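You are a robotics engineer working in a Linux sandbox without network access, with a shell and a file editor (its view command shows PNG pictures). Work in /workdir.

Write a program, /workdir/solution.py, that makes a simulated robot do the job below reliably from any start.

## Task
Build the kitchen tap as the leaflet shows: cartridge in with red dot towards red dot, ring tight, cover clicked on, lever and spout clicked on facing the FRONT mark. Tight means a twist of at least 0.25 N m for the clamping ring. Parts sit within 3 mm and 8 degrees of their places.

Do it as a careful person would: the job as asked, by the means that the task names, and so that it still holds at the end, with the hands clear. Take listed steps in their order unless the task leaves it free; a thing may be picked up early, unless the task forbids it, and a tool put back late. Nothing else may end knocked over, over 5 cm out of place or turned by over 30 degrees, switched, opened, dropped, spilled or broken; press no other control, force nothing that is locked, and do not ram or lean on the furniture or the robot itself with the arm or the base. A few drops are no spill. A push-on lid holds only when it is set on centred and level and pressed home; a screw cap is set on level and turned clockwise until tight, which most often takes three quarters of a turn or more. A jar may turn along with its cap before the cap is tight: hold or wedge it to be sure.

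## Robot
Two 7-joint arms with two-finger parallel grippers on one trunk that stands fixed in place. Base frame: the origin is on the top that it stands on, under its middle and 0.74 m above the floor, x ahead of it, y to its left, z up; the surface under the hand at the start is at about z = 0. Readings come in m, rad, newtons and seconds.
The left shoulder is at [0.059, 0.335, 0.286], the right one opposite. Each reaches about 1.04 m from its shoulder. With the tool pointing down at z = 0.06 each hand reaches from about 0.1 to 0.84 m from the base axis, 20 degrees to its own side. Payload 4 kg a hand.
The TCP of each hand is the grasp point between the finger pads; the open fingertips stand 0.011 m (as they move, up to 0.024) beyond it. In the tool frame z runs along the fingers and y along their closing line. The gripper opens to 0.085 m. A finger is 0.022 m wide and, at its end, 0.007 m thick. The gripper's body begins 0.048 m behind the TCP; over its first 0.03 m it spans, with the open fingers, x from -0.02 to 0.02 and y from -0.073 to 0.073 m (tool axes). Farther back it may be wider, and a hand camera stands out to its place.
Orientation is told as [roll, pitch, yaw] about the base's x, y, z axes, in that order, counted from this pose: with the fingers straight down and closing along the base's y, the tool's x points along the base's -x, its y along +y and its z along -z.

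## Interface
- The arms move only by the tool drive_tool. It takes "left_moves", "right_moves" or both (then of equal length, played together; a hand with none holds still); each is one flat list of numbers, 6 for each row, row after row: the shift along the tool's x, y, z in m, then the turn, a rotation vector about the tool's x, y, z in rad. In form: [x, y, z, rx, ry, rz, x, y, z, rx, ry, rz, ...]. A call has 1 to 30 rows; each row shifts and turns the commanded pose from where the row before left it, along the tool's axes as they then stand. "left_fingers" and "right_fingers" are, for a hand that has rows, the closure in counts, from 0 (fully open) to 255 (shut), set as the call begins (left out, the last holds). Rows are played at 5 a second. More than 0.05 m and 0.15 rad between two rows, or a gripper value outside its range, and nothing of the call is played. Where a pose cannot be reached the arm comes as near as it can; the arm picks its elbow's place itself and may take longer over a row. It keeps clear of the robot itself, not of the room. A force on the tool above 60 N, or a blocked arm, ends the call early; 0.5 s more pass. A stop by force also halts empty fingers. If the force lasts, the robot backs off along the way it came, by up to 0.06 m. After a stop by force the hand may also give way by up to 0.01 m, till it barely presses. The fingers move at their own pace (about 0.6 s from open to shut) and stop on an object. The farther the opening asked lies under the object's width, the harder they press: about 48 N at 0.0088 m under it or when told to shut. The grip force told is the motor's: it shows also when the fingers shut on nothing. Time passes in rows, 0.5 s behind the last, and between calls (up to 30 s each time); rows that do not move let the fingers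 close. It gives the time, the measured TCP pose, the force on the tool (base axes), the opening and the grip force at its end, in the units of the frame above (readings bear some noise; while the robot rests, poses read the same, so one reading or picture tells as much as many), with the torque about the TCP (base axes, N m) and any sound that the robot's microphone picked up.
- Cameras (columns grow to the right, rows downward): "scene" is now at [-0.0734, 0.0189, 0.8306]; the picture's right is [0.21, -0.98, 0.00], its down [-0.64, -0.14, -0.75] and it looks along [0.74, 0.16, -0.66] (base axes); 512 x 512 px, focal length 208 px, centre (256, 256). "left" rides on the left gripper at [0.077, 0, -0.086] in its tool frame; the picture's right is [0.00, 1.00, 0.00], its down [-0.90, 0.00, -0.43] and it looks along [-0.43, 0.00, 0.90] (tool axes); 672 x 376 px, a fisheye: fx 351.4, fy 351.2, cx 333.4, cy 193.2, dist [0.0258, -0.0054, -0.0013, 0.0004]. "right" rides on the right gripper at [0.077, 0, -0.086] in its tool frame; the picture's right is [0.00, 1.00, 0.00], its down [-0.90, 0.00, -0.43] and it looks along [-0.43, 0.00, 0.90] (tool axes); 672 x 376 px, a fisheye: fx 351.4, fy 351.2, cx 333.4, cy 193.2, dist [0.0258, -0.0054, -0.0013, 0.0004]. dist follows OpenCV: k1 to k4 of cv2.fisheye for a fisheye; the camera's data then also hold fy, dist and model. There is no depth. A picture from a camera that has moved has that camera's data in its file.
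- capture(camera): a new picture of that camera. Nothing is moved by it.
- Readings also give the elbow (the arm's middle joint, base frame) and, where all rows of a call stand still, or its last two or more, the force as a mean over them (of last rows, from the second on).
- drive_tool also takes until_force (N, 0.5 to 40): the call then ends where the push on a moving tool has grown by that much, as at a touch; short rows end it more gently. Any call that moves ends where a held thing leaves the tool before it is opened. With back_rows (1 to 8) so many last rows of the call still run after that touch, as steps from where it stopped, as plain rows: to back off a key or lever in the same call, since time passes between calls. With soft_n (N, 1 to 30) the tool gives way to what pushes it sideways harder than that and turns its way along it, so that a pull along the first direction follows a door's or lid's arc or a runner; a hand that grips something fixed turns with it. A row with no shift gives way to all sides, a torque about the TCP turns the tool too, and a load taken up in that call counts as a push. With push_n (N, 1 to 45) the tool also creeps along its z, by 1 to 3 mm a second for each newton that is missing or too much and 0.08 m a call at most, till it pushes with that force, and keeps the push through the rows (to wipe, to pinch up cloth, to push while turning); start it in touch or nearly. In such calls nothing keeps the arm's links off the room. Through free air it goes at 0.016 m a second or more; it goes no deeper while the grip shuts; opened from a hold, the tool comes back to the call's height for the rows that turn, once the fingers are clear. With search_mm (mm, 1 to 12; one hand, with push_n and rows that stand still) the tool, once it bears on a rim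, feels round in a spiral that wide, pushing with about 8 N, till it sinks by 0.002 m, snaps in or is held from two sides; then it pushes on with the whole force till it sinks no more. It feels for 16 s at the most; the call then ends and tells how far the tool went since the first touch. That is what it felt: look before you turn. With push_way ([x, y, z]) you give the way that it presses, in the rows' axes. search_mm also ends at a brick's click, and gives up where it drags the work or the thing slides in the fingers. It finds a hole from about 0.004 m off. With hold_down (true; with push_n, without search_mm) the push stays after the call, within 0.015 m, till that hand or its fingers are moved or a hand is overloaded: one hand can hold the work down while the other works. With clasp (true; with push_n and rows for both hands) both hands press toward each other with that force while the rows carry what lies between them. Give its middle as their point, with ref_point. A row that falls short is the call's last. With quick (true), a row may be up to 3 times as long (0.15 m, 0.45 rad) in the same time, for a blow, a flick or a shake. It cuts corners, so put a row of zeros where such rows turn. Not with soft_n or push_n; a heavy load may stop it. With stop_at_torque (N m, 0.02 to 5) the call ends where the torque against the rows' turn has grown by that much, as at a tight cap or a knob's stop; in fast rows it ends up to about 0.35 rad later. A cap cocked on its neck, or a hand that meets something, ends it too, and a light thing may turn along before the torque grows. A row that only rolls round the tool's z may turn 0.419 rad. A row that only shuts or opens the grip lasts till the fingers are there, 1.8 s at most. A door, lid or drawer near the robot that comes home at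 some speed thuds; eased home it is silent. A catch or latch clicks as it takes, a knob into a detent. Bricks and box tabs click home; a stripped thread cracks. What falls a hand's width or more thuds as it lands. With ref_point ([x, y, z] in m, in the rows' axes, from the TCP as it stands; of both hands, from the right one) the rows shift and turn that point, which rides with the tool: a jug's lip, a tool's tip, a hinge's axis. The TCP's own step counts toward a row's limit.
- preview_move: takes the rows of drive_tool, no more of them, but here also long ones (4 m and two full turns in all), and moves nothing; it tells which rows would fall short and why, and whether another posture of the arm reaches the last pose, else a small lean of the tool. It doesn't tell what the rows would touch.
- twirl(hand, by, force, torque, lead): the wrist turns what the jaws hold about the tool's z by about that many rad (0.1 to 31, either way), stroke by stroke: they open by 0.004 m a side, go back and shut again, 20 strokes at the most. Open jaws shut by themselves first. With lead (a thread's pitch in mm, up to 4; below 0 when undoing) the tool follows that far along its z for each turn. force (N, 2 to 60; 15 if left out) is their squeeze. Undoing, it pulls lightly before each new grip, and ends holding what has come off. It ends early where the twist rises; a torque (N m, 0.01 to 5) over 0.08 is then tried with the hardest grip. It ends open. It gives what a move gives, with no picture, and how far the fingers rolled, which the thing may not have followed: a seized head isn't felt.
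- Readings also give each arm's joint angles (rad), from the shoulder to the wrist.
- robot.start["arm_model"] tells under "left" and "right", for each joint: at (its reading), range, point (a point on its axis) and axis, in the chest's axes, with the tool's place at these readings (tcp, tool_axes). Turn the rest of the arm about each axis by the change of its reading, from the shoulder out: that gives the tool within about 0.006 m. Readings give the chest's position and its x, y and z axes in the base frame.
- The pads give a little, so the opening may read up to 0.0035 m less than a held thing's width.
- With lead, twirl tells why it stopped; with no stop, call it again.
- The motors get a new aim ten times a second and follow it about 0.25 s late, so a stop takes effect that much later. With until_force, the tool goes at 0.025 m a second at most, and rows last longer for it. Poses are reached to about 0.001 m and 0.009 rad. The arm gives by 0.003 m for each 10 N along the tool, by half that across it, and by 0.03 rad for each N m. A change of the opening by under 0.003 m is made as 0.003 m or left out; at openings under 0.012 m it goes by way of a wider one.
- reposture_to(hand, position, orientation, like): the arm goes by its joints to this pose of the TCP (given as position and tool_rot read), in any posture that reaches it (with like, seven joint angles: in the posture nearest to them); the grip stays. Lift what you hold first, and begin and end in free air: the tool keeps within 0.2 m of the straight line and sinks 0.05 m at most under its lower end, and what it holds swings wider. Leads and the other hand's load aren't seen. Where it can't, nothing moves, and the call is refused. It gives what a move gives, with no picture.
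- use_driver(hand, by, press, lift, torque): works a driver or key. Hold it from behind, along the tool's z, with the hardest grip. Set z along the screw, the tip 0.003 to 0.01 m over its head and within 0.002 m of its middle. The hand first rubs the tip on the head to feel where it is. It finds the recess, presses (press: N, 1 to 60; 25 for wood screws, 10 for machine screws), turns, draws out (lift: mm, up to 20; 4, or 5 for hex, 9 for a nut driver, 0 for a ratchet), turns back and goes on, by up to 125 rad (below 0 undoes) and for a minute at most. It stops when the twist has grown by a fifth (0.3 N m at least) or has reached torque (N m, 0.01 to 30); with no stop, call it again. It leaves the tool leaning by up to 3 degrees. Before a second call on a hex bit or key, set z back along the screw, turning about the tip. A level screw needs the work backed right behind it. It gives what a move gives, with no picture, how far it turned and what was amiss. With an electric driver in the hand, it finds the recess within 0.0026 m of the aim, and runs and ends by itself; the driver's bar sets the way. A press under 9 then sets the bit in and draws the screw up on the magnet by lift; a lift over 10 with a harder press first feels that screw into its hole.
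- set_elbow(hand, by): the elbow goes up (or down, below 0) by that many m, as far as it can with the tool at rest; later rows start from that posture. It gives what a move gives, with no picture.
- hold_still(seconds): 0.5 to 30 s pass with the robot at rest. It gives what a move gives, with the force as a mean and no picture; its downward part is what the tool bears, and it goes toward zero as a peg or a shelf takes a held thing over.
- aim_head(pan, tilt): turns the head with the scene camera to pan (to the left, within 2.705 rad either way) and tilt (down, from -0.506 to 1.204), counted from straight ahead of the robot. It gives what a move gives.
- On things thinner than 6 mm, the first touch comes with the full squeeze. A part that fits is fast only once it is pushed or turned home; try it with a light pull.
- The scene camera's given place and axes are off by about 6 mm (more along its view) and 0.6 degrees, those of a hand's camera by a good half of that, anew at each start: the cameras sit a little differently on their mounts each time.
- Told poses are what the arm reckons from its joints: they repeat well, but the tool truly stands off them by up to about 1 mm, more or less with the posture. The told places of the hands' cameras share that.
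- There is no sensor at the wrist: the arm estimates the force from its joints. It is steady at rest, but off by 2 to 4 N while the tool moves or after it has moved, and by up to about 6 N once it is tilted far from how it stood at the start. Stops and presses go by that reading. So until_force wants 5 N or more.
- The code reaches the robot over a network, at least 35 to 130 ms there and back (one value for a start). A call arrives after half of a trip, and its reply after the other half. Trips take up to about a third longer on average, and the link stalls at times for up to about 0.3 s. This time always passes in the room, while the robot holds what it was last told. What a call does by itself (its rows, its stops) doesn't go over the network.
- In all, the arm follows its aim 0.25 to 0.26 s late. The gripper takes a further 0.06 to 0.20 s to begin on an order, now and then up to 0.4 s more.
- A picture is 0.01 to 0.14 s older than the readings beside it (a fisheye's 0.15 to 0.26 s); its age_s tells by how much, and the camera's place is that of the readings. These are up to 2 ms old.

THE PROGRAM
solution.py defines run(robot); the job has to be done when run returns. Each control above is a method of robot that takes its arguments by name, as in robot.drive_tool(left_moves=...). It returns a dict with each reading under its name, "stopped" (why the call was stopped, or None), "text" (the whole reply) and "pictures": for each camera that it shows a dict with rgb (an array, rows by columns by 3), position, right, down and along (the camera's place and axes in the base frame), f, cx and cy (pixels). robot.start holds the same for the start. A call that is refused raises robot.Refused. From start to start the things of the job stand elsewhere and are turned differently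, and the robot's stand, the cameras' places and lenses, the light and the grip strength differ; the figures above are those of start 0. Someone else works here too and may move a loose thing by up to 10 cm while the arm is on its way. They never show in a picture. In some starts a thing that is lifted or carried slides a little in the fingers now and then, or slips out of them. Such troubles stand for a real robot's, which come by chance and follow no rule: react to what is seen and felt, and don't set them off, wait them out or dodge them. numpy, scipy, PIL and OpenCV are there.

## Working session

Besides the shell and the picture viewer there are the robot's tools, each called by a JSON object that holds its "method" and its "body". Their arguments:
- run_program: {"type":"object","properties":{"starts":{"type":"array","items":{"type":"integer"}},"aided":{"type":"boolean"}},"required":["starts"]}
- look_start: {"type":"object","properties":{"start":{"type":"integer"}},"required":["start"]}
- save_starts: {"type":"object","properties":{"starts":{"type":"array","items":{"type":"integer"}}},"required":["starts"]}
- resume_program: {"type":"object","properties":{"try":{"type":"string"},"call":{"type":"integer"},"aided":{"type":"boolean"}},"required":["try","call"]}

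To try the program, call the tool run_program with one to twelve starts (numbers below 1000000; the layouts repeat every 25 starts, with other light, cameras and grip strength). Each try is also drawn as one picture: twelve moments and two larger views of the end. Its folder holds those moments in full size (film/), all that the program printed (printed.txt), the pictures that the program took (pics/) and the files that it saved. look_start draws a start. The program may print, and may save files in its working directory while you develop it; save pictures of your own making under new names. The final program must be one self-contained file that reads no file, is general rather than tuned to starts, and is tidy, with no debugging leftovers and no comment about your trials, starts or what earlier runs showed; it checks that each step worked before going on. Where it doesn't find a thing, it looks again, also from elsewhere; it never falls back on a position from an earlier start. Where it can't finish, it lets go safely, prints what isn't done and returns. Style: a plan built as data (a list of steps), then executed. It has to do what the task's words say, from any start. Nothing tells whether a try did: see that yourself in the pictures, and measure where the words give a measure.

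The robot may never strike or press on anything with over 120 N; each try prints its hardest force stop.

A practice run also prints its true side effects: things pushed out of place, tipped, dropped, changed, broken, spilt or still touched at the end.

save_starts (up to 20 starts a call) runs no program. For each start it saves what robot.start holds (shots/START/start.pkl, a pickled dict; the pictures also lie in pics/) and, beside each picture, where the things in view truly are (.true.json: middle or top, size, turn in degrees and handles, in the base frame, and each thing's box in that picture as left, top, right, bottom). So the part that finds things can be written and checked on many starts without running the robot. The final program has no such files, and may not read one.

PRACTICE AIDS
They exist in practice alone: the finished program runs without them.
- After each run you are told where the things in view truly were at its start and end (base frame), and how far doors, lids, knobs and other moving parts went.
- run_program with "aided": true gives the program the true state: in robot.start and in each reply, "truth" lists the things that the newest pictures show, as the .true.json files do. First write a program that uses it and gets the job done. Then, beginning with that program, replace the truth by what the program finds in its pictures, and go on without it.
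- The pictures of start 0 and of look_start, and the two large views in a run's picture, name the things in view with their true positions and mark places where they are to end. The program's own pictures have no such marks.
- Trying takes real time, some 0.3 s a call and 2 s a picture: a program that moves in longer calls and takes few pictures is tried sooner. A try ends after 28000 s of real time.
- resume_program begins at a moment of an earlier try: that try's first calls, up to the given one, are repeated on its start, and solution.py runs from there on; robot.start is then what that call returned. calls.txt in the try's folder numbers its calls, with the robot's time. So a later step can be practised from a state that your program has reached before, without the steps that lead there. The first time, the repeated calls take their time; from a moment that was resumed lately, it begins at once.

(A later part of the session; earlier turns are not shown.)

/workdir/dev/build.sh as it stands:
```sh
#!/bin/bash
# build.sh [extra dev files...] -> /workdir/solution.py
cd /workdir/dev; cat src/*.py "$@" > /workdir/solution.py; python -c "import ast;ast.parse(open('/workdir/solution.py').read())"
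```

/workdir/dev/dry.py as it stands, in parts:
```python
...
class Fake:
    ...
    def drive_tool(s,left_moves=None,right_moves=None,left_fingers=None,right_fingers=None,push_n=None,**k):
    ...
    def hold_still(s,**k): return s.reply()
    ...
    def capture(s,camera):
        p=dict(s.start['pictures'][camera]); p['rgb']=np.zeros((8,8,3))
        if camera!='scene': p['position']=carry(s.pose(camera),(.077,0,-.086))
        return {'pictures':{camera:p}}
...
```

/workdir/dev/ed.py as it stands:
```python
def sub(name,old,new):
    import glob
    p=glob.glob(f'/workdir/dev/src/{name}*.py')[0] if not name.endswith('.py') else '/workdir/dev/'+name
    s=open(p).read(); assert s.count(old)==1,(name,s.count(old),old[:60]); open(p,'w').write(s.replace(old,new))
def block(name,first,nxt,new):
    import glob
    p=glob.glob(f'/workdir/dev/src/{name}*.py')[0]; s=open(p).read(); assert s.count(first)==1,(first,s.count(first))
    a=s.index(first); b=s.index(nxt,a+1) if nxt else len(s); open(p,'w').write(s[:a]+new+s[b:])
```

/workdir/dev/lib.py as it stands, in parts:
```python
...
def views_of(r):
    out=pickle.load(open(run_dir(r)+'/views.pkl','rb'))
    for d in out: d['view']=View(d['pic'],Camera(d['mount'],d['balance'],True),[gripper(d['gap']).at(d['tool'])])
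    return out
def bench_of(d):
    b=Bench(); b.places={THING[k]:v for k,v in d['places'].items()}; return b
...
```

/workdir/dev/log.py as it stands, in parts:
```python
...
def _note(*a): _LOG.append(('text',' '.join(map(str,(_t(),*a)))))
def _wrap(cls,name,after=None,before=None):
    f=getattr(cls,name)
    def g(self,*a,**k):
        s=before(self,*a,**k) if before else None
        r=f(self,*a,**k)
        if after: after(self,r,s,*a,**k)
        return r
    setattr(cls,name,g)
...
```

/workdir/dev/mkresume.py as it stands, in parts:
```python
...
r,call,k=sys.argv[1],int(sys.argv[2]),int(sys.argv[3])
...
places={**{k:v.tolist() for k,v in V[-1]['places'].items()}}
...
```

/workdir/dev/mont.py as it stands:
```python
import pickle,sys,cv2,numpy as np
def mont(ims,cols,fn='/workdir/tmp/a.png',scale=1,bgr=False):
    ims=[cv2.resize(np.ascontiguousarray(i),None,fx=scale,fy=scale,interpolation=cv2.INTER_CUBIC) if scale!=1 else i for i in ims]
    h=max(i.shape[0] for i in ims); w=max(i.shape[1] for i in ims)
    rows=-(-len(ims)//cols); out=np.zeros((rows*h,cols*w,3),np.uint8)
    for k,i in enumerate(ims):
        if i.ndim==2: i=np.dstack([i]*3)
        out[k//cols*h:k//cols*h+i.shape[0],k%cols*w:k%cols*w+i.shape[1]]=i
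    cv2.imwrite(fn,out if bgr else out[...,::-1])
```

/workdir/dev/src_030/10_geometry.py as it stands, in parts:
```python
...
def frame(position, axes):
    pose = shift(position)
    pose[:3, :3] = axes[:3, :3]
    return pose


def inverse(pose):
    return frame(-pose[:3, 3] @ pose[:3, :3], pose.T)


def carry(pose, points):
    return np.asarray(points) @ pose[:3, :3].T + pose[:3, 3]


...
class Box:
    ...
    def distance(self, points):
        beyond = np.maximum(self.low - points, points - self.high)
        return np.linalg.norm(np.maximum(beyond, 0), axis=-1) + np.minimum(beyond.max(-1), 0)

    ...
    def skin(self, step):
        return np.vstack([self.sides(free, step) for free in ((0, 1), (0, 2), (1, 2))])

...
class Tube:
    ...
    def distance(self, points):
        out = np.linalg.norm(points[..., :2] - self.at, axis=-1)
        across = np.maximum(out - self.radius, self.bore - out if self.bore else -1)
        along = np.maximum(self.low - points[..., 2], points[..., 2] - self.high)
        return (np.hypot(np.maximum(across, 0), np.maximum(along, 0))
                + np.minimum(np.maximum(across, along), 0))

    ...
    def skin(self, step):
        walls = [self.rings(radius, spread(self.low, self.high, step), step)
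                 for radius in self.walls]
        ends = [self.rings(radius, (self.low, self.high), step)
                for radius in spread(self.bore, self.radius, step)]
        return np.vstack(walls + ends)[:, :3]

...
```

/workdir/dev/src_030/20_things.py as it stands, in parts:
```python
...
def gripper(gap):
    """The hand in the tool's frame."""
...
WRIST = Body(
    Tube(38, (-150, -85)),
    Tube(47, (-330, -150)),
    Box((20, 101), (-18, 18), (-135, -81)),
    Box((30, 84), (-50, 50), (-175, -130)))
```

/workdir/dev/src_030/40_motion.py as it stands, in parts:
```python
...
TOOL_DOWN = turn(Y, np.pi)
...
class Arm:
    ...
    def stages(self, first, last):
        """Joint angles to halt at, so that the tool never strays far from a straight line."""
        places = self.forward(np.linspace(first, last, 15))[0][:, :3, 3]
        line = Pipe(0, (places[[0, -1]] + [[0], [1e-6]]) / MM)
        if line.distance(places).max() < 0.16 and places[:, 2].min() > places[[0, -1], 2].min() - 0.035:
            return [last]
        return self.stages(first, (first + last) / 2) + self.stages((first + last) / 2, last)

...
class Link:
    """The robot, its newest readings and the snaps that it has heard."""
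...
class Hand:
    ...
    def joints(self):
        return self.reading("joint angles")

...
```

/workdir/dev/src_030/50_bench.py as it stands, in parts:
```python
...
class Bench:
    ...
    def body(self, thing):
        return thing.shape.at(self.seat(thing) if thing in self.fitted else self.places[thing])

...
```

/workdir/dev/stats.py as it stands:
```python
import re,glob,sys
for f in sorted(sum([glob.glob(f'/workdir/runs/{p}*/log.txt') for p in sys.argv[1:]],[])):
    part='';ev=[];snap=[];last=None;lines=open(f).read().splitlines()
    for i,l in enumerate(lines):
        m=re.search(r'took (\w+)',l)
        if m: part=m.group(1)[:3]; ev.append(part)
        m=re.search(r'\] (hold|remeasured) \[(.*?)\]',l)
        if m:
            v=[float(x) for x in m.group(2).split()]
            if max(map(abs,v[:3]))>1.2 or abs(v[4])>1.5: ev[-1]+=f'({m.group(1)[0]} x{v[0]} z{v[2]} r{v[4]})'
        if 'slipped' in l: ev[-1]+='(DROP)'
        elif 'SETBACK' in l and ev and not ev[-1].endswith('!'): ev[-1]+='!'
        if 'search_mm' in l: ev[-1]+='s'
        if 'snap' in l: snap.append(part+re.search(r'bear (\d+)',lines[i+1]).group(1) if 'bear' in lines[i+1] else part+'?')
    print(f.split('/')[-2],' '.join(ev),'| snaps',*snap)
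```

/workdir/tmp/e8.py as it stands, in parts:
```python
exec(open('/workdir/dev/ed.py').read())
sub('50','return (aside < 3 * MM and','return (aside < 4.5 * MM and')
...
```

```bash
cd /workdir/dev; python stats.py 031; grep -h "heard\|!" ../runs/031_*/log.txt | sed 's/^\[[^]]*\] *//' | sed 's/[0-9.]\+/N/g' | sort | uniq -c | sort -rn | head -20; grep -n "SETBACK" -B8 ../runs/031_start206/log.txt | head -60; grep -n "SETBACK" -B8 -A8 ../runs/031_start209/log.txt; sed -n 68,92p ../runs/031_start206/calls.txt | cut -c1-260
```

```text
031_start200 cars cla cov lev spo(h x-1.4 z0.0 r-0.1)(r x1.9 z1.4 r-0.8) spo | snaps cov27 lev39 spo33
031_start202 car(r x-1.4 z2.4 r0.4)s cla! cov lev spo spo | snaps cov20 lev39 spo33
031_start204 car(h x-1.1 z4.9 r-0.2)s cla cov lev spo spo | snaps cov27 lev27 spo33
031_start206 car! car! car! car cars cla(DROP) cla(h x-0.3 z3.0 r-0.0) cov lev(DROP) lev lev lev(h x-4.6 z7.2 r-0.0) lev spos(r x-0.7 z3.4 r9.1) spo | snaps cov20 lev20 spo33
031_start207 cars cla cov lev lev spo spo | snaps cov20 lev33 spo27
031_start209 car(h x0.4 z4.7 r-0.0)s! cla(h x-0.3 z2.2 r-0.0) cov lev(r x-0.9 z1.4 r0.1) spo spo | snaps cov20 lev33 spo33
031_start210 car(h x0.2 z4.2 r-0.0)s cla(DROP) cla(h x-0.4 z-2.8 r-0.0) cov lev(h x2.5 z0.2 r0.0)(r x-4.1 z3.1 r6.9) spo spo | snaps cov12 lev20 spo27
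031_start212 cars cla cov lev spo spo | snaps cov20 lev33 spo20
031_start213 car(h x0.1 z6.4 r-0.0)s clas cov lev spo spo | snaps cov20 lev27 spo20
031_start215 cars cla cov(DROP) cov lev spo(DROP) spo(DROP) spo spo(h x4.8 z2.8 r0.0) spo | snaps cov20 lev33 spo33
031_start217 car(h x0.0 z3.3 r0.0)s cla cov(h x-0.5 z10.4 r-0.0) lev lev spo spo | snaps cov20 lev33 spo27
031_start219 cars cla cov lev spo spo | snaps cov20 lev33 spo33
     36 ! drive_tool None ['heard: snap']
     12 ! twirl the twist at the wrist rose to the torque asked for []
      4 ! drive_tool stopped in row N (right hand): the held thing left the tool; the commanded pose is now the measured one []
      4 ! drive_tool stopped in row N (right hand): it sank and bears again, or is held from two sides; the commanded pose is now t []
      3 ! drive_tool stopped in row N (left hand): the held thing left the tool; the commanded pose is now the measured one []
      2 ! drive_tool stopped in row N (left hand): the force on the tool changed by as much as was asked; the commanded pose now li []
      1 ! drive_tool stopped in row N (right hand): the force on the tool changed by as much as was asked; the commanded pose now l []
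      1 ! drive_tool stopped in row N (right hand): the force on the tool changed by as much as was asked; the commanded pose now  []
9-[165s c64] cand board 4.0s 0.59 (245.1,-124.3,-0.3) y46.5 t0.3 0.18 (270.9,-53.1,-1.3) y136.4 t0.1
10-[165s c64] cand cartridge 7.5s 0.42 (234.2,-159.3,24.9) y-72.3 t72.9
11-[165s c64] cand clamping ring 5.7s 0.68 (289.8,-131.1,9.2) y0.0 t1.3
12-[165s c64] cand cover 6.0s 0.66 (212.2,-90.4,9.2) y-0.0 t1.6 0.24 (211.4,-91.2,32.1) y0.4 t11.1
13-[165s c64] cand lever 11.5s 0.40 (552.0,254.6,18.5) y52.0 t4.5 0.24 (425.5,257.5,5.8) y143.2 t25.9
14-[165s c64] cand spout 11.8s 0.43 (593.7,334.0,8.2) y52.0 t2.9 0.23 (688.4,253.0,0.9) y-127.9 t4.3
15-[206s c70] cand cartridge 4.1s 0.44 (234.2,-159.2,24.5) y-55.5 t72.8
16-[236s c86] took cartridge right gap 34.3 lean 28 hover-fit [0.3 -0.0 -0.0 0.0 -0.0 0.0] 1 holds
17:[240s c88] SETBACK there is no place to set the cartridge down
18-[242s c89]   bear 1 [ 0.2 -0.2 -2.7] [-81.3 286.6 92.8 97.4 -33.3 139.5]
19-[245s c92] hold [-0.2 -0.1 0.1 -0.0 0.0 0.2] support 0.39
20-[281s c110] cand cartridge 6.0s 0.49 (233.9,-159.5,24.4) y-38.5 t73.2
21-[314s c126] took cartridge right gap 34.3 lean 28 hover-fit [0.3 -0.2 0.0 -0.0 0.0 0.1] 1 holds
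22:[317s c128] SETBACK there is no place to set the cartridge down
23-[320s c129]   bear 1 [ 0.3 -1.1 -1.7] [-80.8 289.0 95.6 -91.1 48.7 -139.2]
24-[322s c132] hold [0.2 -0.1 0.1 -0.0 -0.0 -0.1] support 0.49
25-[358s c150] cand cartridge 5.1s 0.49 (233.5,-159.1,24.4) y-38.3 t72.9
26-[390s c166] took cartridge right gap 34.3 lean 28 hover-fit [0.5 0.0 0.1 -0.1 0.0 0.1] 1 holds
27:[392s c168] SETBACK there is no place to set the cartridge down
--
45-[594s c281]   bear 20 soft_n [-2.1 -0.6 12.5] [-0.3 -0.4 14.0 0.4 -0.2 0.6]
46-[596s c282]   bear 27 soft_n [-2.9  2.2 25. ] [-0.5 -0.3 -0.1 0.3 -0.0 0.6]
47-[598s c283]   bear 1 [ 1.7 -2.2  0.4] [-0.5 0.1 -0.1 0.5 -0.0 0.6]
48-[614s c292] cand cartridge 7.9s 0.55 (391.1,94.1,54.0) y134.9 t0.7
49-[614s c292] seen cartridge [-0.2 -0.7 0.0 -0.7 -0.6 1.6]
50-[639s c299] cand clamping ring 2.8s 0.60 (289.6,-130.8,8.6) y0.0 t0.7
51-[659s c315] took clamping ring right gap 45.6 lean 1 hover-fit [-0.0 0.3 0.1 0.1 -0.1 -0.0] 12 holds
52-[661s c316]   ! drive_tool stopped in row 4 (right hand): the held thing left the tool; the commanded pose is now the measured one []
53:[661s c316] SETBACK the clamping ring slipped out of the fingers
--
88-[1048s c526]   ! drive_tool None ['heard: snap']
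89-[1048s c526]   bear 20 soft_n [-1.2 -0.4 19.3] tips 103.3
90-[1051s c527]   bear 1 [-0.4  0.2  1.2] tips 103.5
91-[1072s c535] cand cover 4.7s 0.61 (390.7,94.1,86.4) y133.2 t0.6 0.22 (351.9,68.0,36.2) y1.1 t10.2
92-[1072s c535] seen cover [-0.3 0.1 0.7 -0.7 0.3 -0.0]
93-[1097s c543] cand lever 7.0s 0.55 (550.4,254.1,17.4) y51.9 t1.5 0.24 (630.2,197.5,5.8) y-128.0 t1.8
94-[1127s c561] took lever left gap 25.8 lean 2 hover-fit [0.8 0.2 -0.2 -0.0 0.1 0.2] 4 holds
95-[1129s c562]   ! drive_tool stopped in row 3 (left hand): the held thing left the tool; the commanded pose is now the measured one []
96:[1129s c562] SETBACK the lever slipped out of the fingers
27-[322s c122]   bear 12 soft_n [-0.7 -2.4 10.5] [-1.1 0.3 24.5 -0.6 0.5 -1.2]
28-[324s c123]   bear 20 soft_n [-1.  -0.6 17.6] [-0.6 -0.2 18.9 -0.7 0.5 -1.2]
29-[326s c124]   bear 27 soft_n [ 0.7 -1.1 18.6] [-0.3 -0.9 4.2 -0.8 0.6 -1.2]
30-[328s c125]   bear 33 soft_n [-0.6 -2.2 30.9] [-0.4 -1.9 -2.5 -1.1 0.6 -1.2]
31-[330s c126]   bear 1 [ 4.2  3.6 -0.2] [-0.1 -1.1 -2.5 -0.8 0.2 -1.2]
32-[352s c135] cand cartridge 9.5s 0.56 (473.2,17.2,53.7) y131.0 t0.6
33-[352s c135] seen cartridge [0.5 -0.5 0.0 -0.8 0.1 -0.9]
34-[376s c141] cand clamping ring 2.5s 0.61 (344.2,-167.1,8.9) y-0.1 t0.9
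35:[396s c155] SETBACK the fingers missed the clamping ring
36-[413s c164] cand clamping ring 2.8s 0.57 (356.5,-207.4,8.9) y0.0 t0.5
37-[436s c173] cand clamping ring False 5.1s 0.68 (356.8,-207.4,10.1) y-0.3 t2.2
38-[453s c179] cand clamping ring 2.5s 0.56 (356.4,-207.3,8.7) y0.0 t0.9
39-[475s c195] took clamping ring right gap 46.1 lean 1 hover-fit [0.2 0.2 0.3 -0.0 -0.0 -0.0] 12 holds
40-[485s c201] hold [-0.3 0.2 2.2 -0.0 -0.0 -0.0] support 0.59
41-[508s c207] side view True
42-[508s c207] remeasured [0.0 0.0 0.2 0.0 -0.5 0.0] own support 0.59
43-[508s c207]   seat [0.4 -0.3 0.3 0.0 0.0 -0.1] h 57.3
68 205.1 s reposture_to
69 206.3 s hold_still
70 206.4 s capture
71 213.1 s drive_tool
72 221.6 s reposture_to
73 222.8 s hold_still
74 222.9 s capture
75 226.2 s drive_tool
76 227.3 s hold_still
77 228.0 s drive_tool
78 229.1 s hold_still
79 229.8 s drive_tool
80 230.9 s hold_still
81 231.6 s drive_tool
82 232.7 s hold_still
83 233.4 s drive_tool
84 235.1 s drive_tool
85 236.3 s hold_still
86 236.3 s capture
87 237.8 s drive_tool
88 239.5 s reposture_to
89 242.4 s drive_tool
90 243.8 s reposture_to
91 245.1 s hold_still
92 245.2 s capture
```

View /workdir/runs/031_start215/film.png

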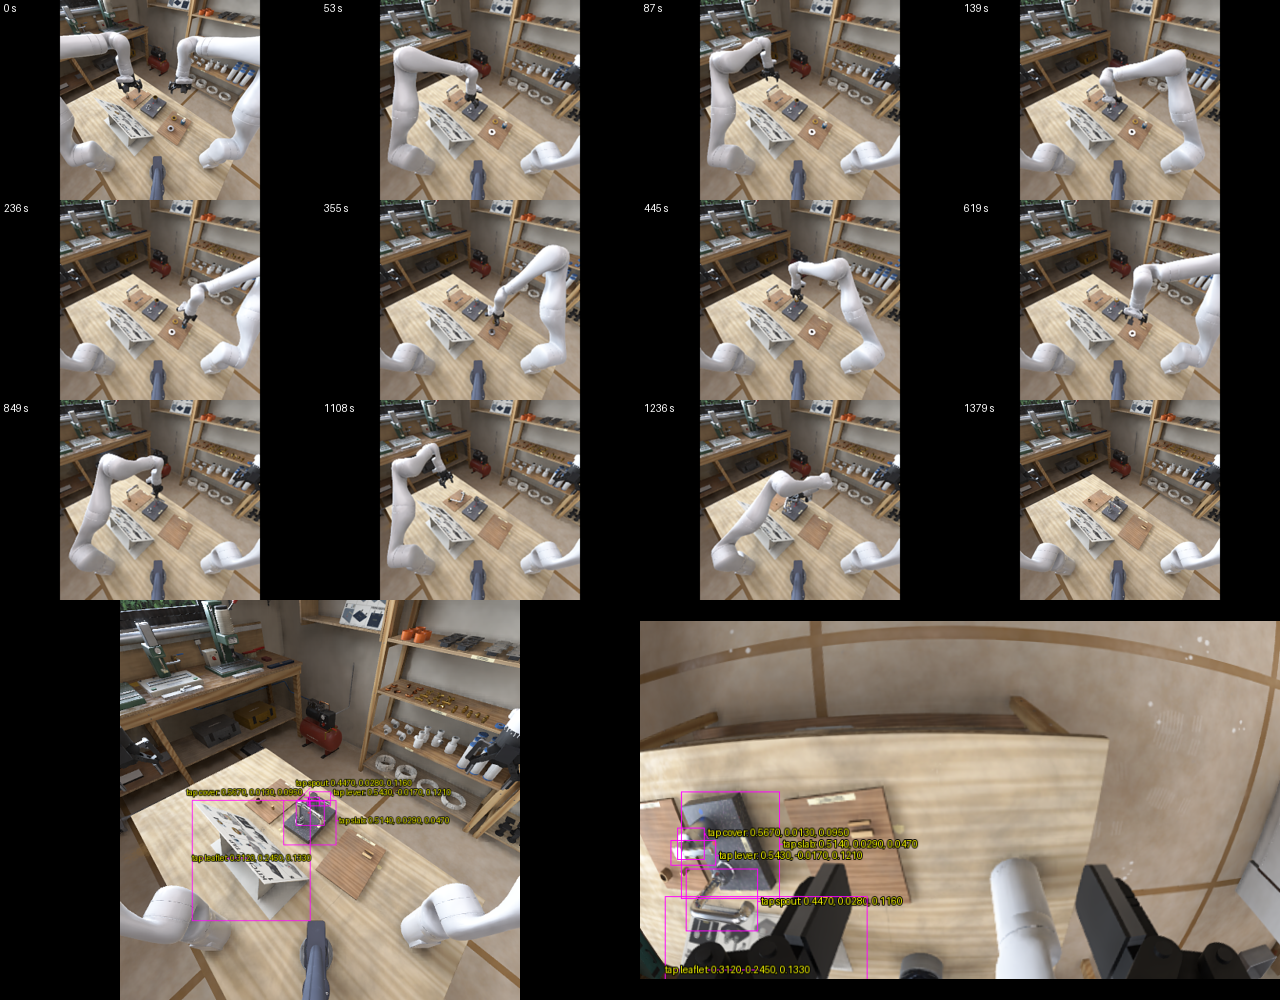

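```bash
cd /workdir/dev; cat >> log.py <<'EOF'
_call0=Link.call
def _call1(self,control,**k):
    try: return _call0(self,control,**k)
    except Unreachable as e:
        _note('  refused',str(e)[:200],np.round(k.get('position',[]),3),np.round(k.get('like',[]),2),'from',np.round(self.readings.get(f"{k.get('hand')}_joint angles",[]),2)); raise
Link.call=_call1
_wrap(Hand,'reach',lambda self,r,s,options,ob:r is None and _note('  reach failed',self.side,len(options),'options',traceback.extract_stack()[-3].name))
EOF
STEPS=1 python mkresume.py 031_start206 64 0; ls ../runs/031_start206; sed -n 60,67p ../runs/031_start206/calls.txt
```

```text
calls.txt
film
film.png
log.txt
pics
printed.txt
solution.py
views.pkl
60 158.4 s hold_still
61 158.5 s capture
62 164.1 s reposture_to
63 165.3 s hold_still
64 165.4 s capture
65 198.3 s reposture_to
66 199.6 s hold_still
67 199.6 s capture
```

{"method": "resume_program", "body": {"try": "031_start206", "call": 64, "aided": true}}

```text
start 206: the program crashed; ended at 167 s after 3 calls; force stops 0; side effects: none; picture: runs/032_start206/film.png
truly, at the start (base frame, m): tap slab middle [0.441, 0.07, 0.047], turned 133.0 degrees; tap cartridge middle [0.224, -0.129, 0.035], turned -4.0 degrees; clamping ring middle [0.29, -0.131, 0.016], turned -164.0 degrees; tap cover middle [0.213, -0.09, 0.018], turned 47.0 degrees; tap lever middle [0.581, 0.231, 0.029], turned 52.0 degrees; tap spout middle [0.646, 0.295, 0.08], turned 52.0 degrees; tap leaflet middle [0.287, 0.284, 0.133], turned 45.0 degrees; valve parts board middle [0.246, -0.123, 0.009], turned 47.0 degrees; spout parts board middle [0.622, 0.257, 0.018], turned 52.0 degrees
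truly, at the end (base frame, m): tap slab middle [0.441, 0.07, 0.047], turned 133.0 degrees; tap cartridge middle [0.224, -0.129, 0.035], turned -4.0 degrees; clamping ring middle [0.29, -0.131, 0.016], turned -164.0 degrees; tap cover middle [0.213, -0.09, 0.018], turned 47.0 degrees; tap lever middle [0.581, 0.231, 0.029], turned 52.0 degrees; tap spout middle [0.646, 0.295, 0.08], turned 52.0 degrees; valve parts board middle [0.246, -0.123, 0.009], turned 47.0 degrees; tap leaflet middle [0.287, 0.284, 0.133], turned 45.0 degrees
[166s c0] cpu 0s
Traceback (most recent call last):
  File "solution.py", line 2176, in run
    def run(robot): _run2(_R(robot))
                    ~~~~~^^^^^^^^^^^
  File "solution.py", line 2146, in run
    try: _run(robot)
         ~~~~^^^^^^^
  File "solution.py", line 2087, in run
    while left_to_do and persist(fitter, perform, left_to_do[0]):
                         ~~~~~~~^^^^^^^^^^^^^^^^^^^^^^^^^^^^^^^^
  File "solution.py", line 2066, in persist
    action(fitter, *arguments)
    ~~~~~~^^^^^^^^^^^^^^^^^^^^
  File "solution.py", line 2044, in perform
    fitter.find(part, fitter.lost_at.pop(part, None))
    ~~~~~~~~~~~^^^^^^^^^^^^^^^^^^^^^^^^^^^^^^^^^^^^^^
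  File "solution.py", line 1614, in find
    for centre in bench.search_spots(part, bench.body(part.board).middle if near is None else near):
                                           ~~~~~~~~~~^^^^^^^^^^^^
  File "solution.py", line 1334, in body
    return thing.shape.at(self.seat(thing) if thing in self.fitted else self.places[thing])
                                                                        ~~~~~~~~~~~^^^^^^^
KeyError: Thing(name='valve parts board', shape=<<run_path>.Body object at 0x7f1559b274d0>, room=None, ups=(array([0., 0., 1.]),), floors=(0,), spins=2, is_round=False)
```

```bash
cd /workdir/dev; STEPS=1 python mkresume.py 031_start206 70 0
```

```text
(no output)
```

{"method": "resume_program", "body": {"try": "031_start206", "call": 70, "aided": true}}

```text
start 206: the program ran to its end; ended at 453 s after 130 calls; force stops 0; side effects: none; picture: runs/033_start206/film.png
truly, at the start (base frame, m): tap slab middle [0.441, 0.07, 0.047], turned 133.0 degrees; tap cartridge middle [0.224, -0.129, 0.035], turned -4.0 degrees; clamping ring middle [0.29, -0.131, 0.016], turned -164.0 degrees; tap cover middle [0.213, -0.09, 0.018], turned 47.0 degrees; tap lever middle [0.581, 0.231, 0.029], turned 52.0 degrees; tap spout middle [0.646, 0.295, 0.08], turned 52.0 degrees; tap leaflet middle [0.287, 0.284, 0.133], turned 45.0 degrees; valve parts board middle [0.246, -0.123, 0.009], turned 47.0 degrees; spout parts board middle [0.622, 0.257, 0.018], turned 52.0 degrees
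truly, at the end (base frame, m): tap slab middle [0.441, 0.07, 0.047], turned 133.0 degrees; tap cartridge middle [0.391, 0.095, 0.088], turned 132.0 degrees; clamping ring middle [0.29, -0.131, 0.016], turned -164.0 degrees; tap cover middle [0.213, -0.09, 0.018], turned 47.0 degrees; tap lever middle [0.581, 0.231, 0.029], turned 52.0 degrees; tap spout middle [0.646, 0.295, 0.08], turned 52.0 degrees; tap leaflet middle [0.287, 0.284, 0.133], turned 45.0 degrees
[221s c6] turn over cartridge (234.1,-159.0,24.0) y-57.1 t72.6
Done: cartridge in, red dot towards red dot
[453s c115] cpu 40s
```

```bash
cd /workdir/dev; cat ../runs/033*/log.txt | cut -c1-400 | head -50
```

```text
[221s c6] cand cartridge 5.3s 0.42 (234.1,-159.0,24.0) y-57.1 t72.6
[252s c22] took cartridge right gap 34.3 lean 28 hover-fit [0.5 0.1 -0.1 0.2 -0.1 0.0] 1 holds
[253s c23]   refused reposture_to was refused: it found no way there; nothing moved [ 0.207 -0.162  0.11 ] [-0.22  0.82 -0.75  2.08 -0.    1.01 -0.78] from [ 0.45  1.01 -1.33  2.12  0.96  1.55  2.68]
[255s c24]   refused reposture_to was refused: it found no way there; nothing moved [ 0.207 -0.162  0.17 ] [-0.29  0.69 -0.86  2.04 -0.06  1.17 -0.81] from [ 0.39  0.93 -1.49  2.04  0.84  1.69  2.75]
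[255s c24]   refused reposture_to was refused: it found no way there; nothing moved [ 0.207 -0.162  0.23 ] [-0.23  0.49 -0.73  1.98 -0.21  1.37 -0.68] from [ 0.39  0.93 -1.49  2.04  0.84  1.69  2.75]
[255s c24]   refused reposture_to was refused: it found no way there; nothing moved [ 0.207 -0.162  0.3  ] [-0.35  0.4  -0.86  1.86 -0.25  1.58 -0.75] from [ 0.39  0.93 -1.49  2.04  0.84  1.69  2.75]
[255s c24]   reach failed right 1 options set_down
[255s c24]   refused reposture_to was refused: it found no way there; nothing moved [ 0.205 -0.154  0.11 ] [ 0.25  0.87 -0.71  1.87  0.22  1.33 -0.57] from [ 0.39  0.93 -1.49  2.04  0.84  1.69  2.75]
[255s c24]   refused reposture_to was refused: it found no way there; nothing moved [ 0.205 -0.154  0.17 ] [ 0.2   0.76 -0.78  1.83  0.16  1.47 -0.57] from [ 0.39  0.93 -1.49  2.04  0.84  1.69  2.75]
[255s c24]   refused reposture_to was refused: it found no way there; nothing moved [ 0.205 -0.154  0.23 ] [ 0.15  0.67 -0.86  1.77  0.11  1.62 -0.58] from [ 0.39  0.93 -1.49  2.04  0.84  1.69  2.75]
[255s c24]   refused reposture_to was refused: it found no way there; nothing moved [ 0.205 -0.154  0.3  ] [ 0.24  0.5  -0.69  1.66 -0.01  1.81 -0.45] from [ 0.39  0.93 -1.49  2.04  0.84  1.69  2.75]
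[255s c24]   reach failed right 1 options set_down
[255s c24]   refused reposture_to was refused: it found no way there; nothing moved [ 0.198 -0.151  0.11 ] [ 0.55  0.96 -0.9   1.87  0.56  1.52 -0.49] from [ 0.39  0.93 -1.49  2.04  0.84  1.69  2.75]
[255s c24]   refused reposture_to was refused: it found no way there; nothing moved [ 0.198 -0.151  0.17 ] [ 0.5   0.86 -0.98  1.84  0.48  1.65 -0.46] from [ 0.39  0.93 -1.49  2.04  0.84  1.69  2.75]
[255s c24]   refused reposture_to was refused: it found no way there; nothing moved [ 0.198 -0.151  0.23 ] [ 0.46  0.76 -1.07  1.77  0.41  1.79 -0.43] from [ 0.39  0.93 -1.49  2.04  0.84  1.69  2.75]
[255s c24]   refused reposture_to was refused: it found no way there; nothing moved [ 0.198 -0.151  0.3  ] [ 0.5   0.58 -0.95  1.67  0.3   1.92 -0.26] from [ 0.39  0.93 -1.49  2.04  0.84  1.69  2.75]
[255s c24]   reach failed right 1 options set_down
[269s c27] hold [2.2 -0.5 2.5 -0.0 0.1 -0.1] support 0.39
[293s c45] cand cartridge 3.8s 0.55 (136.9,-105.8,12.4) y15.2 t13.5
[317s c61] took cartridge right gap 9.9 lean 14 hover-fit [-0.1 -0.1 0.1 -0.1 -0.0 -0.3] 6 holds
[331s c67] hold [0.4 -0.2 3.8 0.1 0.1 -0.0] support 0.59
[352s c73] side view True
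[352s c73] remeasured [-0.2 0.1 0.1 -0.0 0.2 0.1] own support 0.59
[352s c73]   seat [-0.1 0.3 0.5 -0.0 0.1 -0.0] h 55.4
[375s c84] hold [-0.4 -0.4 -0.1 0.1 0.1 -0.1] support 0.58
[375s c84]   seat [-0.0 0.1 0.1 -0.0 0.1 -0.1] h 42.6
[403s c95]   bear 10 search_mm [-3.6 -2.6  6.8] [0.6 -0.7 23.6 0.4 0.1 -1.1]
[404s c96]   bear 2 [-2.  -0.7  1.5] [0.6 -1.0 23.6 0.2 0.1 -0.6]
[406s c98] hold [-0.6 0.1 -0.1 0.2 0.0 0.1] support 0.55
[406s c98] entered cartridge [0.0 -0.8 23.7 0.4 0.1 -0.6] swivel 0 [-1.8 -0.4  1.4]
[408s c99]   bear 12 soft_n [-2.5 -1.7 12.5] [-0.2 -0.9 23.6 0.3 0.3 -0.8]
[410s c100]   bear 20 soft_n [-3.4 -3.7 17. ] [-0.7 -1.0 16.5 0.3 0.4 -1.1]
[412s c101]   bear 27 soft_n [-3.6 -4.  22.5] [-0.6 -0.4 1.8 0.9 0.1 -0.9]
[414s c102]   bear 33 soft_n [-2.7 -2.5 31.7] [-1.0 -0.4 -2.6 0.3 0.2 -0.9]
[417s c103]   bear 1 [ 2.2  5.  -0.3] [-1.1 0.7 -2.4 0.6 0.1 -0.9]
[440s c112] cand cartridge 6.4s 0.51 (391.1,94.0,54.1) y133.0 t0.8
[440s c112] seen cartridge [-0.5 -0.5 0.4 -0.6 0.5 -0.2]
```

```bash
cd /workdir/dev; python - <<'EOF'
exec(open('/workdir/dev/ed.py').read())
sub('40','''        if line.distance(places).max() < 0.16 and places[:, 2].min() > places[[0, -1], 2].min() - 0.035:
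            return [last]''','''        if (line.distance(places).max() < 0.16 and np.abs(last - first).max() < 2.8
                and places[:, 2].min() > places[[0, -1], 2].min() - 0.035):
            return [last]''')
EOF
cat >> log.py <<'EOF'
_wrap(Hand,'reposture',lambda self,r,s,pose,joints:(np.abs(self.joints-joints).max()>.3 or np.abs(s-joints).max()>2.8) and _note('  repostured',s.round(2),'->',joints.round(2),'got',self.joints.round(2)),lambda self,pose,joints:self.joints)
EOF
STEPS=1 python mkresume.py 031_start206 70 0
```

```text
(no output)
```

{"method": "resume_program", "body": {"try": "031_start206", "call": 70, "aided": true}}

```text
start 206: the program ran to its end; ended at 448 s after 117 calls; force stops 0; side effects: none; picture: runs/034_start206/film.png
truly, at the start (base frame, m): tap slab middle [0.441, 0.07, 0.047], turned 133.0 degrees; tap cartridge middle [0.224, -0.129, 0.035], turned -4.0 degrees; clamping ring middle [0.29, -0.131, 0.016], turned -164.0 degrees; tap cover middle [0.213, -0.09, 0.018], turned 47.0 degrees; tap lever middle [0.581, 0.231, 0.029], turned 52.0 degrees; tap spout middle [0.646, 0.295, 0.08], turned 52.0 degrees; tap leaflet middle [0.287, 0.284, 0.133], turned 45.0 degrees; valve parts board middle [0.246, -0.123, 0.009], turned 47.0 degrees; spout parts board middle [0.622, 0.257, 0.018], turned 52.0 degrees
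truly, at the end (base frame, m): tap slab middle [0.441, 0.07, 0.047], turned 133.0 degrees; tap cartridge middle [0.391, 0.095, 0.088], turned 133.0 degrees; clamping ring middle [0.29, -0.131, 0.016], turned -164.0 degrees; tap cover middle [0.213, -0.09, 0.018], turned 47.0 degrees; tap lever middle [0.581, 0.231, 0.029], turned 52.0 degrees; tap spout middle [0.646, 0.295, 0.08], turned 52.0 degrees; tap leaflet middle [0.287, 0.284, 0.133], turned 45.0 degrees
[221s c6] turn over cartridge (234.3,-159.0,24.3) y-54.4 t72.8
Done: cartridge in, red dot towards red dot
[448s c114] cpu 46s
```

```bash
cd /workdir/dev; cat ../runs/034*/log.txt | cut -c1-400 | head -24
```

```text
[221s c6] cand cartridge 5.4s 0.42 (234.3,-159.0,24.3) y-54.4 t72.8
[246s c22] took cartridge right gap 34.3 lean 28 hover-fit [0.2 0.1 0.1 0.2 -0.2 0.0] 1 holds
[256s c26] hold [-0.8 -0.1 -0.0 0.0 0.0 0.2] support 0.45
[267s c35]   ! drive_tool stopped in row 11 (right hand): the force on the tool changed by as much as was asked; the commanded pose now  []
[290s c45] cand cartridge 3.7s 0.51 (195.4,-158.8,12.5) y17.3 t13.5
[313s c61] took cartridge right gap 9.9 lean 13 hover-fit [0.2 0.1 0.1 0.0 -0.1 0.1] 8 holds
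[330s c68] hold [-0.5 0.0 3.0 -0.1 0.0 0.0] support 0.58
[330s c68]   reach failed left 11 options view_from
[346s c72] side view True
[346s c72] remeasured [-0.2 -0.1 0.1 -0.1 0.1 0.0] own support 0.58
[346s c72]   seat [-0.2 0.1 -0.1 -0.0 -0.1 0.1] h 56.7
[370s c83] hold [-0.0 -0.0 -0.0 -0.1 0.0 0.0] support 0.60
[370s c83]   seat [-0.1 -0.2 -0.1 0.0 -0.1 0.0] h 42.2
[398s c94]   bear 10 search_mm [ 1.5 -1.8  6. ] [-0.2 -0.7 24.2 -0.7 0.3 0.8]
[400s c95]   bear 2 [ 0.8 -0.4  1.4] [-0.1 -0.5 24.2 -0.5 0.3 0.4]
[401s c97] hold [-0.9 0.2 -0.1 -0.1 0.0 0.1] support 0.58
[401s c97] entered cartridge [0.7 -0.1 24.3 -0.4 0.3 0.3] swivel 0 [ 0.9 -0.2  1.7]
[404s c98]   bear 12 soft_n [-0.9 -3.1 11.9] [0.7 -0.1 24.3 -0.4 0.3 0.3]
[406s c99]   bear 20 soft_n [-0.7 -1.2 14.4] [0.5 -0.3 16.0 -0.2 0.8 0.1]
[407s c100]   bear 27 soft_n [-0.6 -2.8 17.4] [0.3 -0.1 -1.1 -0.2 0.8 0.1]
[409s c101]   bear 33 soft_n [-1.5 -3.4 31.6] [0.1 -0.7 -1.8 -0.7 0.8 0.1]
[412s c102]   bear 1 [2.  3.7 0.7] [0.2 0.5 -1.7 -0.4 0.7 0.1]
[435s c111] cand cartridge 7.5s 0.51 (390.4,94.8,54.1) y133.6 t1.3
[435s c111] seen cartridge [0.7 -0.6 0.1 -1.5 -0.4 0.4]
```

```bash
cd /workdir/dev; cat ../runs/030_start120/printed.txt | tail -40; grep -n "met something" -B5 ../runs/030_start120/log.txt | cut -c1-250 | tail -30
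```

```text
Setback: the lever slipped out of the fingers
[1936s c873]
[1990s c889] turn over lever (564.0,-393.0,13.1) y25.9 t91.1
[2065s c931] turn over lever (421.3,-319.0,21.1) y44.3 t89.8
Setback: the lever slipped out of the fingers
[2100s c951]
[2843s c1118] turn over lever (419.5,-320.8,20.9) y44.2 t89.8
Setback: the lever slipped out of the fingers
[2876s c1136]
[2926s c1153] turn over lever (435.9,-269.7,31.5) y-99.9 t179.9
Setback: the right hand was stopped on its way (stopped (right hand): the held thing left the tool; the commanded pose is now the measured one)
[2967s c1174]
[3060s c1214] turn over lever (398.2,-324.3,31.4) y12.8 t179.9
Setback: the lever slipped out of the fingers
[3090s c1231]
[3138s c1247] turn over lever (410.1,-333.3,31.3) y179.8 t179.7
[3215s c1288] turn over lever (410.9,-323.2,20.8) y0.2 t89.7
Done: lever clicked on, facing FRONT
Setback: the spout slipped out of the fingers
[3461s c1416]
[3562s c1453] let fall spout
Setback: the spout slipped out of the fingers
[3564s c1454]
Setback: the hand met something on its way to the spout
[3638s c1475]
Setback: the hand met something on its way to the spout
[3678s c1488]
Setback: the hand met something on its way to the spout
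[3719s c1501]
Setback: the hand met something on its way to the spout
[3758s c1514]
Setback: the hand met something on its way to the spout
[3799s c1527]
Setback: the hand met something on its way to the spout
[3839s c1540]
Setback: the hand met something on its way to the spout
[3879s c1553]
Setback: the hand met something on its way to the spout
NOT done: spout clicked in, facing FRONT
[3927s c1570] cpu 974s
253-[3564s c1454] SETBACK the spout slipped out of the fingers
254-[3597s c1464] cand spout False 11.3s 0.44 (406.2,260.2,26.8) y121.3 t92.2
255-[3622s c1470] cand spout 6.9s 0.38 (406.1,259.1,26.2) y121.3 t92.8
256-[3622s c1470]   examine spout True middle [475. 211.  22.] true ([0.498, 0.229, 0.022], -59.0, 93)
257-[3638s c1475]   ! drive_tool stopped in row 2 (left hand): the force on the tool changed by as much as was asked; the commanded pose now li []
258:[3638s c1475] SETBACK the hand met something on its way to the spout
259-[3661s c1483] cand spout 6.9s 0.38 (406.1,259.7,26.0) y121.2 t92.5
260-[3661s c1483]   examine spout True middle [475. 212.  23.] true ([0.498, 0.229, 0.022], -59.0, 93)
261-[3678s c1488]   ! drive_tool stopped in row 2 (left hand): the force on the tool changed by as much as was asked; the commanded pose now li []
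262:[3678s c1488] SETBACK the hand met something on its way to the spout
263-[3701s c1496] cand spout 7.1s 0.39 (405.9,259.5,25.4) y121.5 t92.4
264-[3701s c1496]   examine spout True middle [474. 212.  22.] true ([0.498, 0.229, 0.022], -59.0, 93)
265-[3719s c1501]   ! drive_tool stopped in row 2 (left hand): the force on the tool changed by as much as was asked; the commanded pose now li []
266:[3719s c1501] SETBACK the hand met something on its way to the spout
267-[3741s c1509] cand spout 6.5s 0.39 (406.0,259.4,25.5) y121.4 t92.4
268-[3741s c1509]   examine spout True middle [474. 212.  22.] true ([0.498, 0.229, 0.022], -59.0, 93)
269-[3758s c1514]   ! drive_tool stopped in row 2 (left hand): the force on the tool changed by as much as was asked; the commanded pose now li []
270:[3758s c1514] SETBACK the hand met something on its way to the spout
271-[3781s c1522] cand spout 7.2s 0.40 (406.0,259.2,25.5) y121.5 t92.4
272-[3781s c1522]   examine spout True middle [475. 211.  22.] true ([0.498, 0.229, 0.022], -59.0, 93)
273-[3799s c1527]   ! drive_tool stopped in row 2 (left hand): the force on the tool changed by as much as was asked; the commanded pose now li []
274:[3799s c1527] SETBACK the hand met something on its way to the spout
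275-[3821s c1535] cand spout 6.9s 0.39 (406.1,259.3,25.7) y121.4 t92.5
276-[3821s c1535]   examine spout True middle [475. 211.  22.] true ([0.498, 0.229, 0.022], -59.0, 93)
277-[3839s c1540]   ! drive_tool stopped in row 2 (left hand): the force on the tool changed by as much as was asked; the commanded pose now li []
278:[3839s c1540] SETBACK the hand met something on its way to the spout
279-[3862s c1548] cand spout 6.9s 0.38 (405.9,259.4,25.5) y121.4 t92.4
280-[3862s c1548]   examine spout True middle [474. 212.  22.] true ([0.498, 0.229, 0.022], -59.0, 93)
281-[3879s c1553]   ! drive_tool stopped in row 2 (left hand): the force on the tool changed by as much as was asked; the commanded pose now li []
282:[3879s c1553] SETBACK the hand met something on its way to the spout
```

View /workdir/runs/030_start120/film.png

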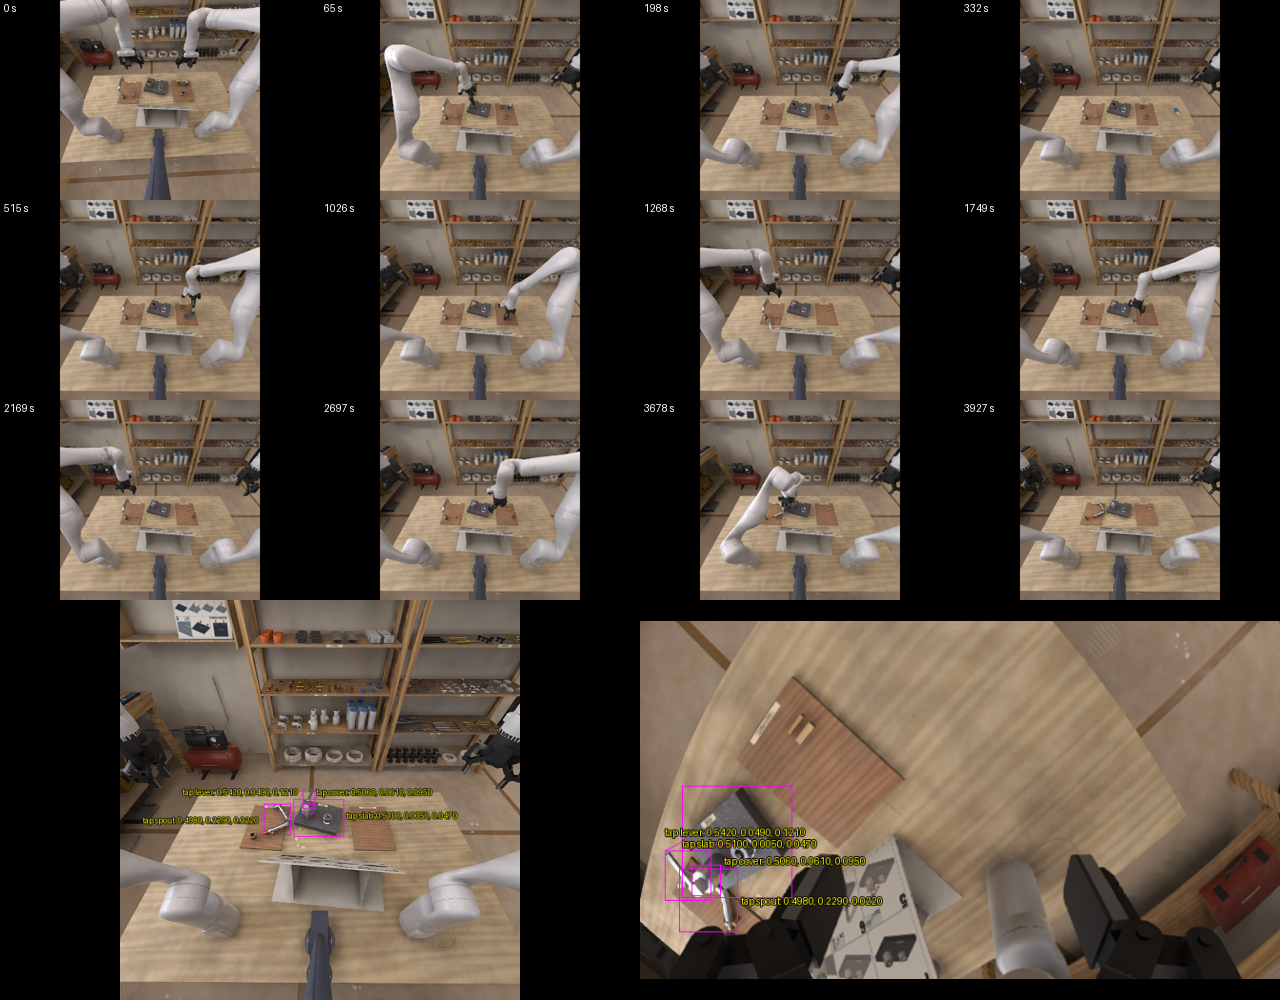

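```bash
cd /workdir/dev; sed -n 1470,1477p ../runs/030_start120/calls.txt; cat > /workdir/solution.py <<'EOF'
import numpy as np
def run(robot):
    r=robot.hold_still(seconds=.5)
    print(r['text'][:900])
    for k in range(7):
        r=robot.drive_tool(left_moves=[0,0,.005,0,0,0],until_force=25)
        print(k,r['stopped'],r['left_position'],r['left_ft_force'],r['left_ft_torque'],r['left_joint angles'])
        r=robot.hold_still(seconds=.5); print('   rest',r['left_ft_force'])
        if k in(0,3): robot.capture(camera='left'); robot.capture(camera='scene')
EOF
```

```text
1470 3621.7 s capture
1471 3629.9 s drive_tool
1472 3634.9 s reposture_to
1473 3636.2 s hold_still
1474 3636.4 s capture
1475 3637.9 s drive_tool
1476 3639.2 s drive_tool
1477 3640.7 s reposture_to
```

{"method": "resume_program", "body": {"try": "030_start120", "call": 1474, "aided": true}}

```text
start 120: the program ran to its end; ended at 3657 s after 19 calls; force stops 0; side effects: mixtap cover is still touched; mixtap cartridge was dropped, not set down; mixtap ring was dropped, not set down; mixtap spout was dropped, not set down; picture: runs/035_start120/film.png
truly, at the start (base frame, m): tap slab middle [0.51, 0.005, 0.047], turned 73.0 degrees; tap cartridge middle [0.516, -0.291, 0.052], turned 89.0 degrees; clamping ring middle [0.533, -0.224, 0.016], turned 111.0 degrees; tap cover middle [0.416, -0.248, 0.018], turned 89.0 degrees; tap lever middle [0.446, 0.217, 0.029], turned 86.0 degrees; tap spout middle [0.463, 0.306, 0.08], turned 86.0 degrees; valve parts board middle [0.461, -0.248, 0.009], turned 89.0 degrees; spout parts board middle [0.465, 0.261, 0.018], turned 86.0 degrees; tap leaflet middle [0.205, -0.035, 0.133], turned 85.0 degrees
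truly, at the end (base frame, m): tap slab middle [0.51, 0.005, 0.047], turned 73.0 degrees; tap cartridge middle [0.506, 0.06, 0.088], turned 74.0 degrees; tap cover middle [0.506, 0.061, 0.095], turned 80.0 degrees; tap lever middle [0.454, 0.126, 0.012], turned -57.0 degrees; tap spout middle [0.47, 0.229, 0.034], turned -37.0 degrees; spout parts board middle [0.465, 0.261, 0.018], turned 86.0 degrees; tap leaflet middle [0.205, -0.035, 0.133], turned 85.0 degrees; valve parts board middle [0.461, -0.248, 0.009], turned 89.0 degrees
t: 3642.4
left_position: [0.4731, 0.1495, 0.0904]
left_tool_rot: [-0.002, 0.576, -1.025]
left_ft_force: [-1.1, 2.8, 1.4]
left_mean force: [-1.18, 2.92, 1.27]
left_ft_torque: [-0.27, -0.02, -0.07]
left_finger_gap: 0.0452
left_finger_force: 0.0
left_joint angles: [0.686, 0.948, 0.229, 1.253, 0.089, 1.463, -2.653]
left_elbow: [0.329, 0.1171, 0.5299]
right_position: [0.3597, -0.4803, 0.4202]
right_tool_rot: [-0.003, 0.002, 2.355]
right_ft_force: [0.8, 0.9, 1.6]
right_mean force: [0.88, 0.85, 1.62]
right_ft_torque: [-0.2, 0.04, 0.0]
right_finger_gap: 0.0852
right_finger_force: 0.0
right_joint angles: [1.48, -0.469, 1.314, 1.473, 0.464, 1.768, -0.881]
right_elbow: [0.0532, -0.5149, 0.664]
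chest position: [0.0, 0.0001, 0.2858]
chest axes: [[1.0, 0.0, 0.0], [0.0, 1.0, 0.0], [0.0, 0.0, 1.0]]
head pan, tilt: [0.0, 0.852]
0 None [0.4724, 0.1513, 0.0857] [-1.6, 1.3, 2.2] [-0.25, -0.07, -0.15] [0.684, 0.951, 0.229, 1.264, 0.089, 1.449, -2.653]
   rest [-1.5, 1.4, 2.2]
1 None [0.4705, 0.1541, 0.0818] [-0.6, -0.3, 2.7] [-0.04, 0.05, -0.12] [0.684, 0.953, 0.23, 1.278, 0.089, 1.435, -2.653]
   rest [-0.6, -0.7, 1.9]
2 None [0.4694, 0.156, 0.0775] [-2.9, -0.8, 2.7] [-0.06, -0.32, -0.34] [0.682, 0.955, 0.23, 1.29, 0.087, 1.419, -2.653]
   rest [-2.9, -0.6, 2.8]
3 None [0.4674, 0.1586, 0.0729] [-1.5, 1.1, 2.5] [-0.42, -0.13, -0.15] [0.682, 0.956, 0.23, 1.304, 0.087, 1.403, -2.655]
   rest [-1.3, 1.1, 2.3]
4 None [0.4659, 0.1611, 0.0687] [-2.2, 1.6, 1.7] [-0.23, -0.13, -0.23] [0.682, 0.958, 0.232, 1.318, 0.087, 1.388, -2.655]
   rest [-2.1, 1.3, 2.0]
5 None [0.465, 0.163, 0.0647] [-2.0, 0.7, 3.1] [-0.27, -0.26, -0.27] [0.681, 0.96, 0.232, 1.328, 0.087, 1.374, -2.655]
   rest [-2.3, 1.0, 3.2]
6 None [0.464, 0.1642, 0.0625] [-1.0, -1.6, 3.9] [-0.3, -0.13, -0.28] [0.681, 0.956, 0.232, 1.344, 0.087, 1.356, -2.653]
   rest [-1.1, -1.5, 3.9]
```

```bash
cd /workdir/dev; ls ../runs/035*/pics; cat > /tmp/t.py <<'EOF'
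exec(open('/workdir/dev/lib.py').read())
V=views_of('030_start120'); d=[v for v in V if v['call']<=1475][-1]; b=bench_of(d)
for pos in ([0.4731, 0.1495, 0.0904],[0.4674, 0.1586, 0.0729],[0.464, 0.1642, 0.0625]):
    P=frame(pos,Rotation.from_euler('xyz',[-0.002, 0.576, -1.025]).as_matrix())@TOOL_DOWN
    for t in (slab,cartridge,cover,lever):
        sk=b.body(t).skin(.002); L=carry(inverse(P),sk)
        dw=WRIST.distance(L); dg=gripper(.045).distance(L)
        print(t.name,'wrist',round(dw.min()*1e3,1),L[dw.argmin()]*1e3,'gripper',round(dg.min()*1e3,1),L[dg.argmin()]*1e3)
    print()
ims=[cv2.imread(f)[...,::-1] for f in sorted(glob.glob('/workdir/runs/035*/pics/*scene.png'))]
mont([cv2.resize(i[170:290,160:280],None,fx=6,fy=6,interpolation=cv2.INTER_CUBIC) for i in ims],2)
EOF
python /tmp/t.py
```

```text
1545_left.json
1545_left.png
1549_left.json
1549_left.png
1550_scene.json
1550_scene.png
1557_left.json
1557_left.png
1558_scene.json
1558_scene.png
slab wrist 48.5 [-66.07  -5.02 -45.59] gripper 39.3 [-46.58 -16.32  37.62]
cartridge wrist 22.0 [-55.34 -18.99 -77.15] gripper 34.9 [-54.93 -19.58 -73.95]
cover wrist 37.9 [-58.59   0.32 -53.14] gripper 30.2 [-50.18 -19.78 -46.4 ]
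lever wrist 11.6 [-43.7  -15.63 -77.05] gripper 21.1 [-41.1  -18.99 -74.17]

slab wrist 32.7 [-61.63 -11.41 -63.52] gripper 35.4 [-45.99 -16.88  18.35]
cartridge wrist 19.4 [-54.46 -18.06 -94.52] gripper 34.4 [-54.4  -19.47 -94.48]
cover wrist 21.2 [-52.58  -7.15 -70.03] gripper 29.6 [-49.65 -19.67 -66.93]
lever wrist 6.2 [-40.63 -17.46 -94.74] gripper 20.6 [-40.57 -18.88 -94.7 ]

slab wrist 26.1 [-60.87 -13.32 -75.42] gripper 33.6 [-45.82 -16.9    6.06]
cartridge wrist 19.2 [ -54.29  -18.09 -106.81] gripper 34.9 [ -54.23  -19.5  -106.77]
cover wrist 14.6 [-51.02 -10.85 -81.4 ] gripper 29.5 [-49.48 -19.7  -79.22]
lever wrist 6.1 [ -40.46  -17.48 -107.03] gripper 21.6 [ -40.4   -18.91 -106.99]
```

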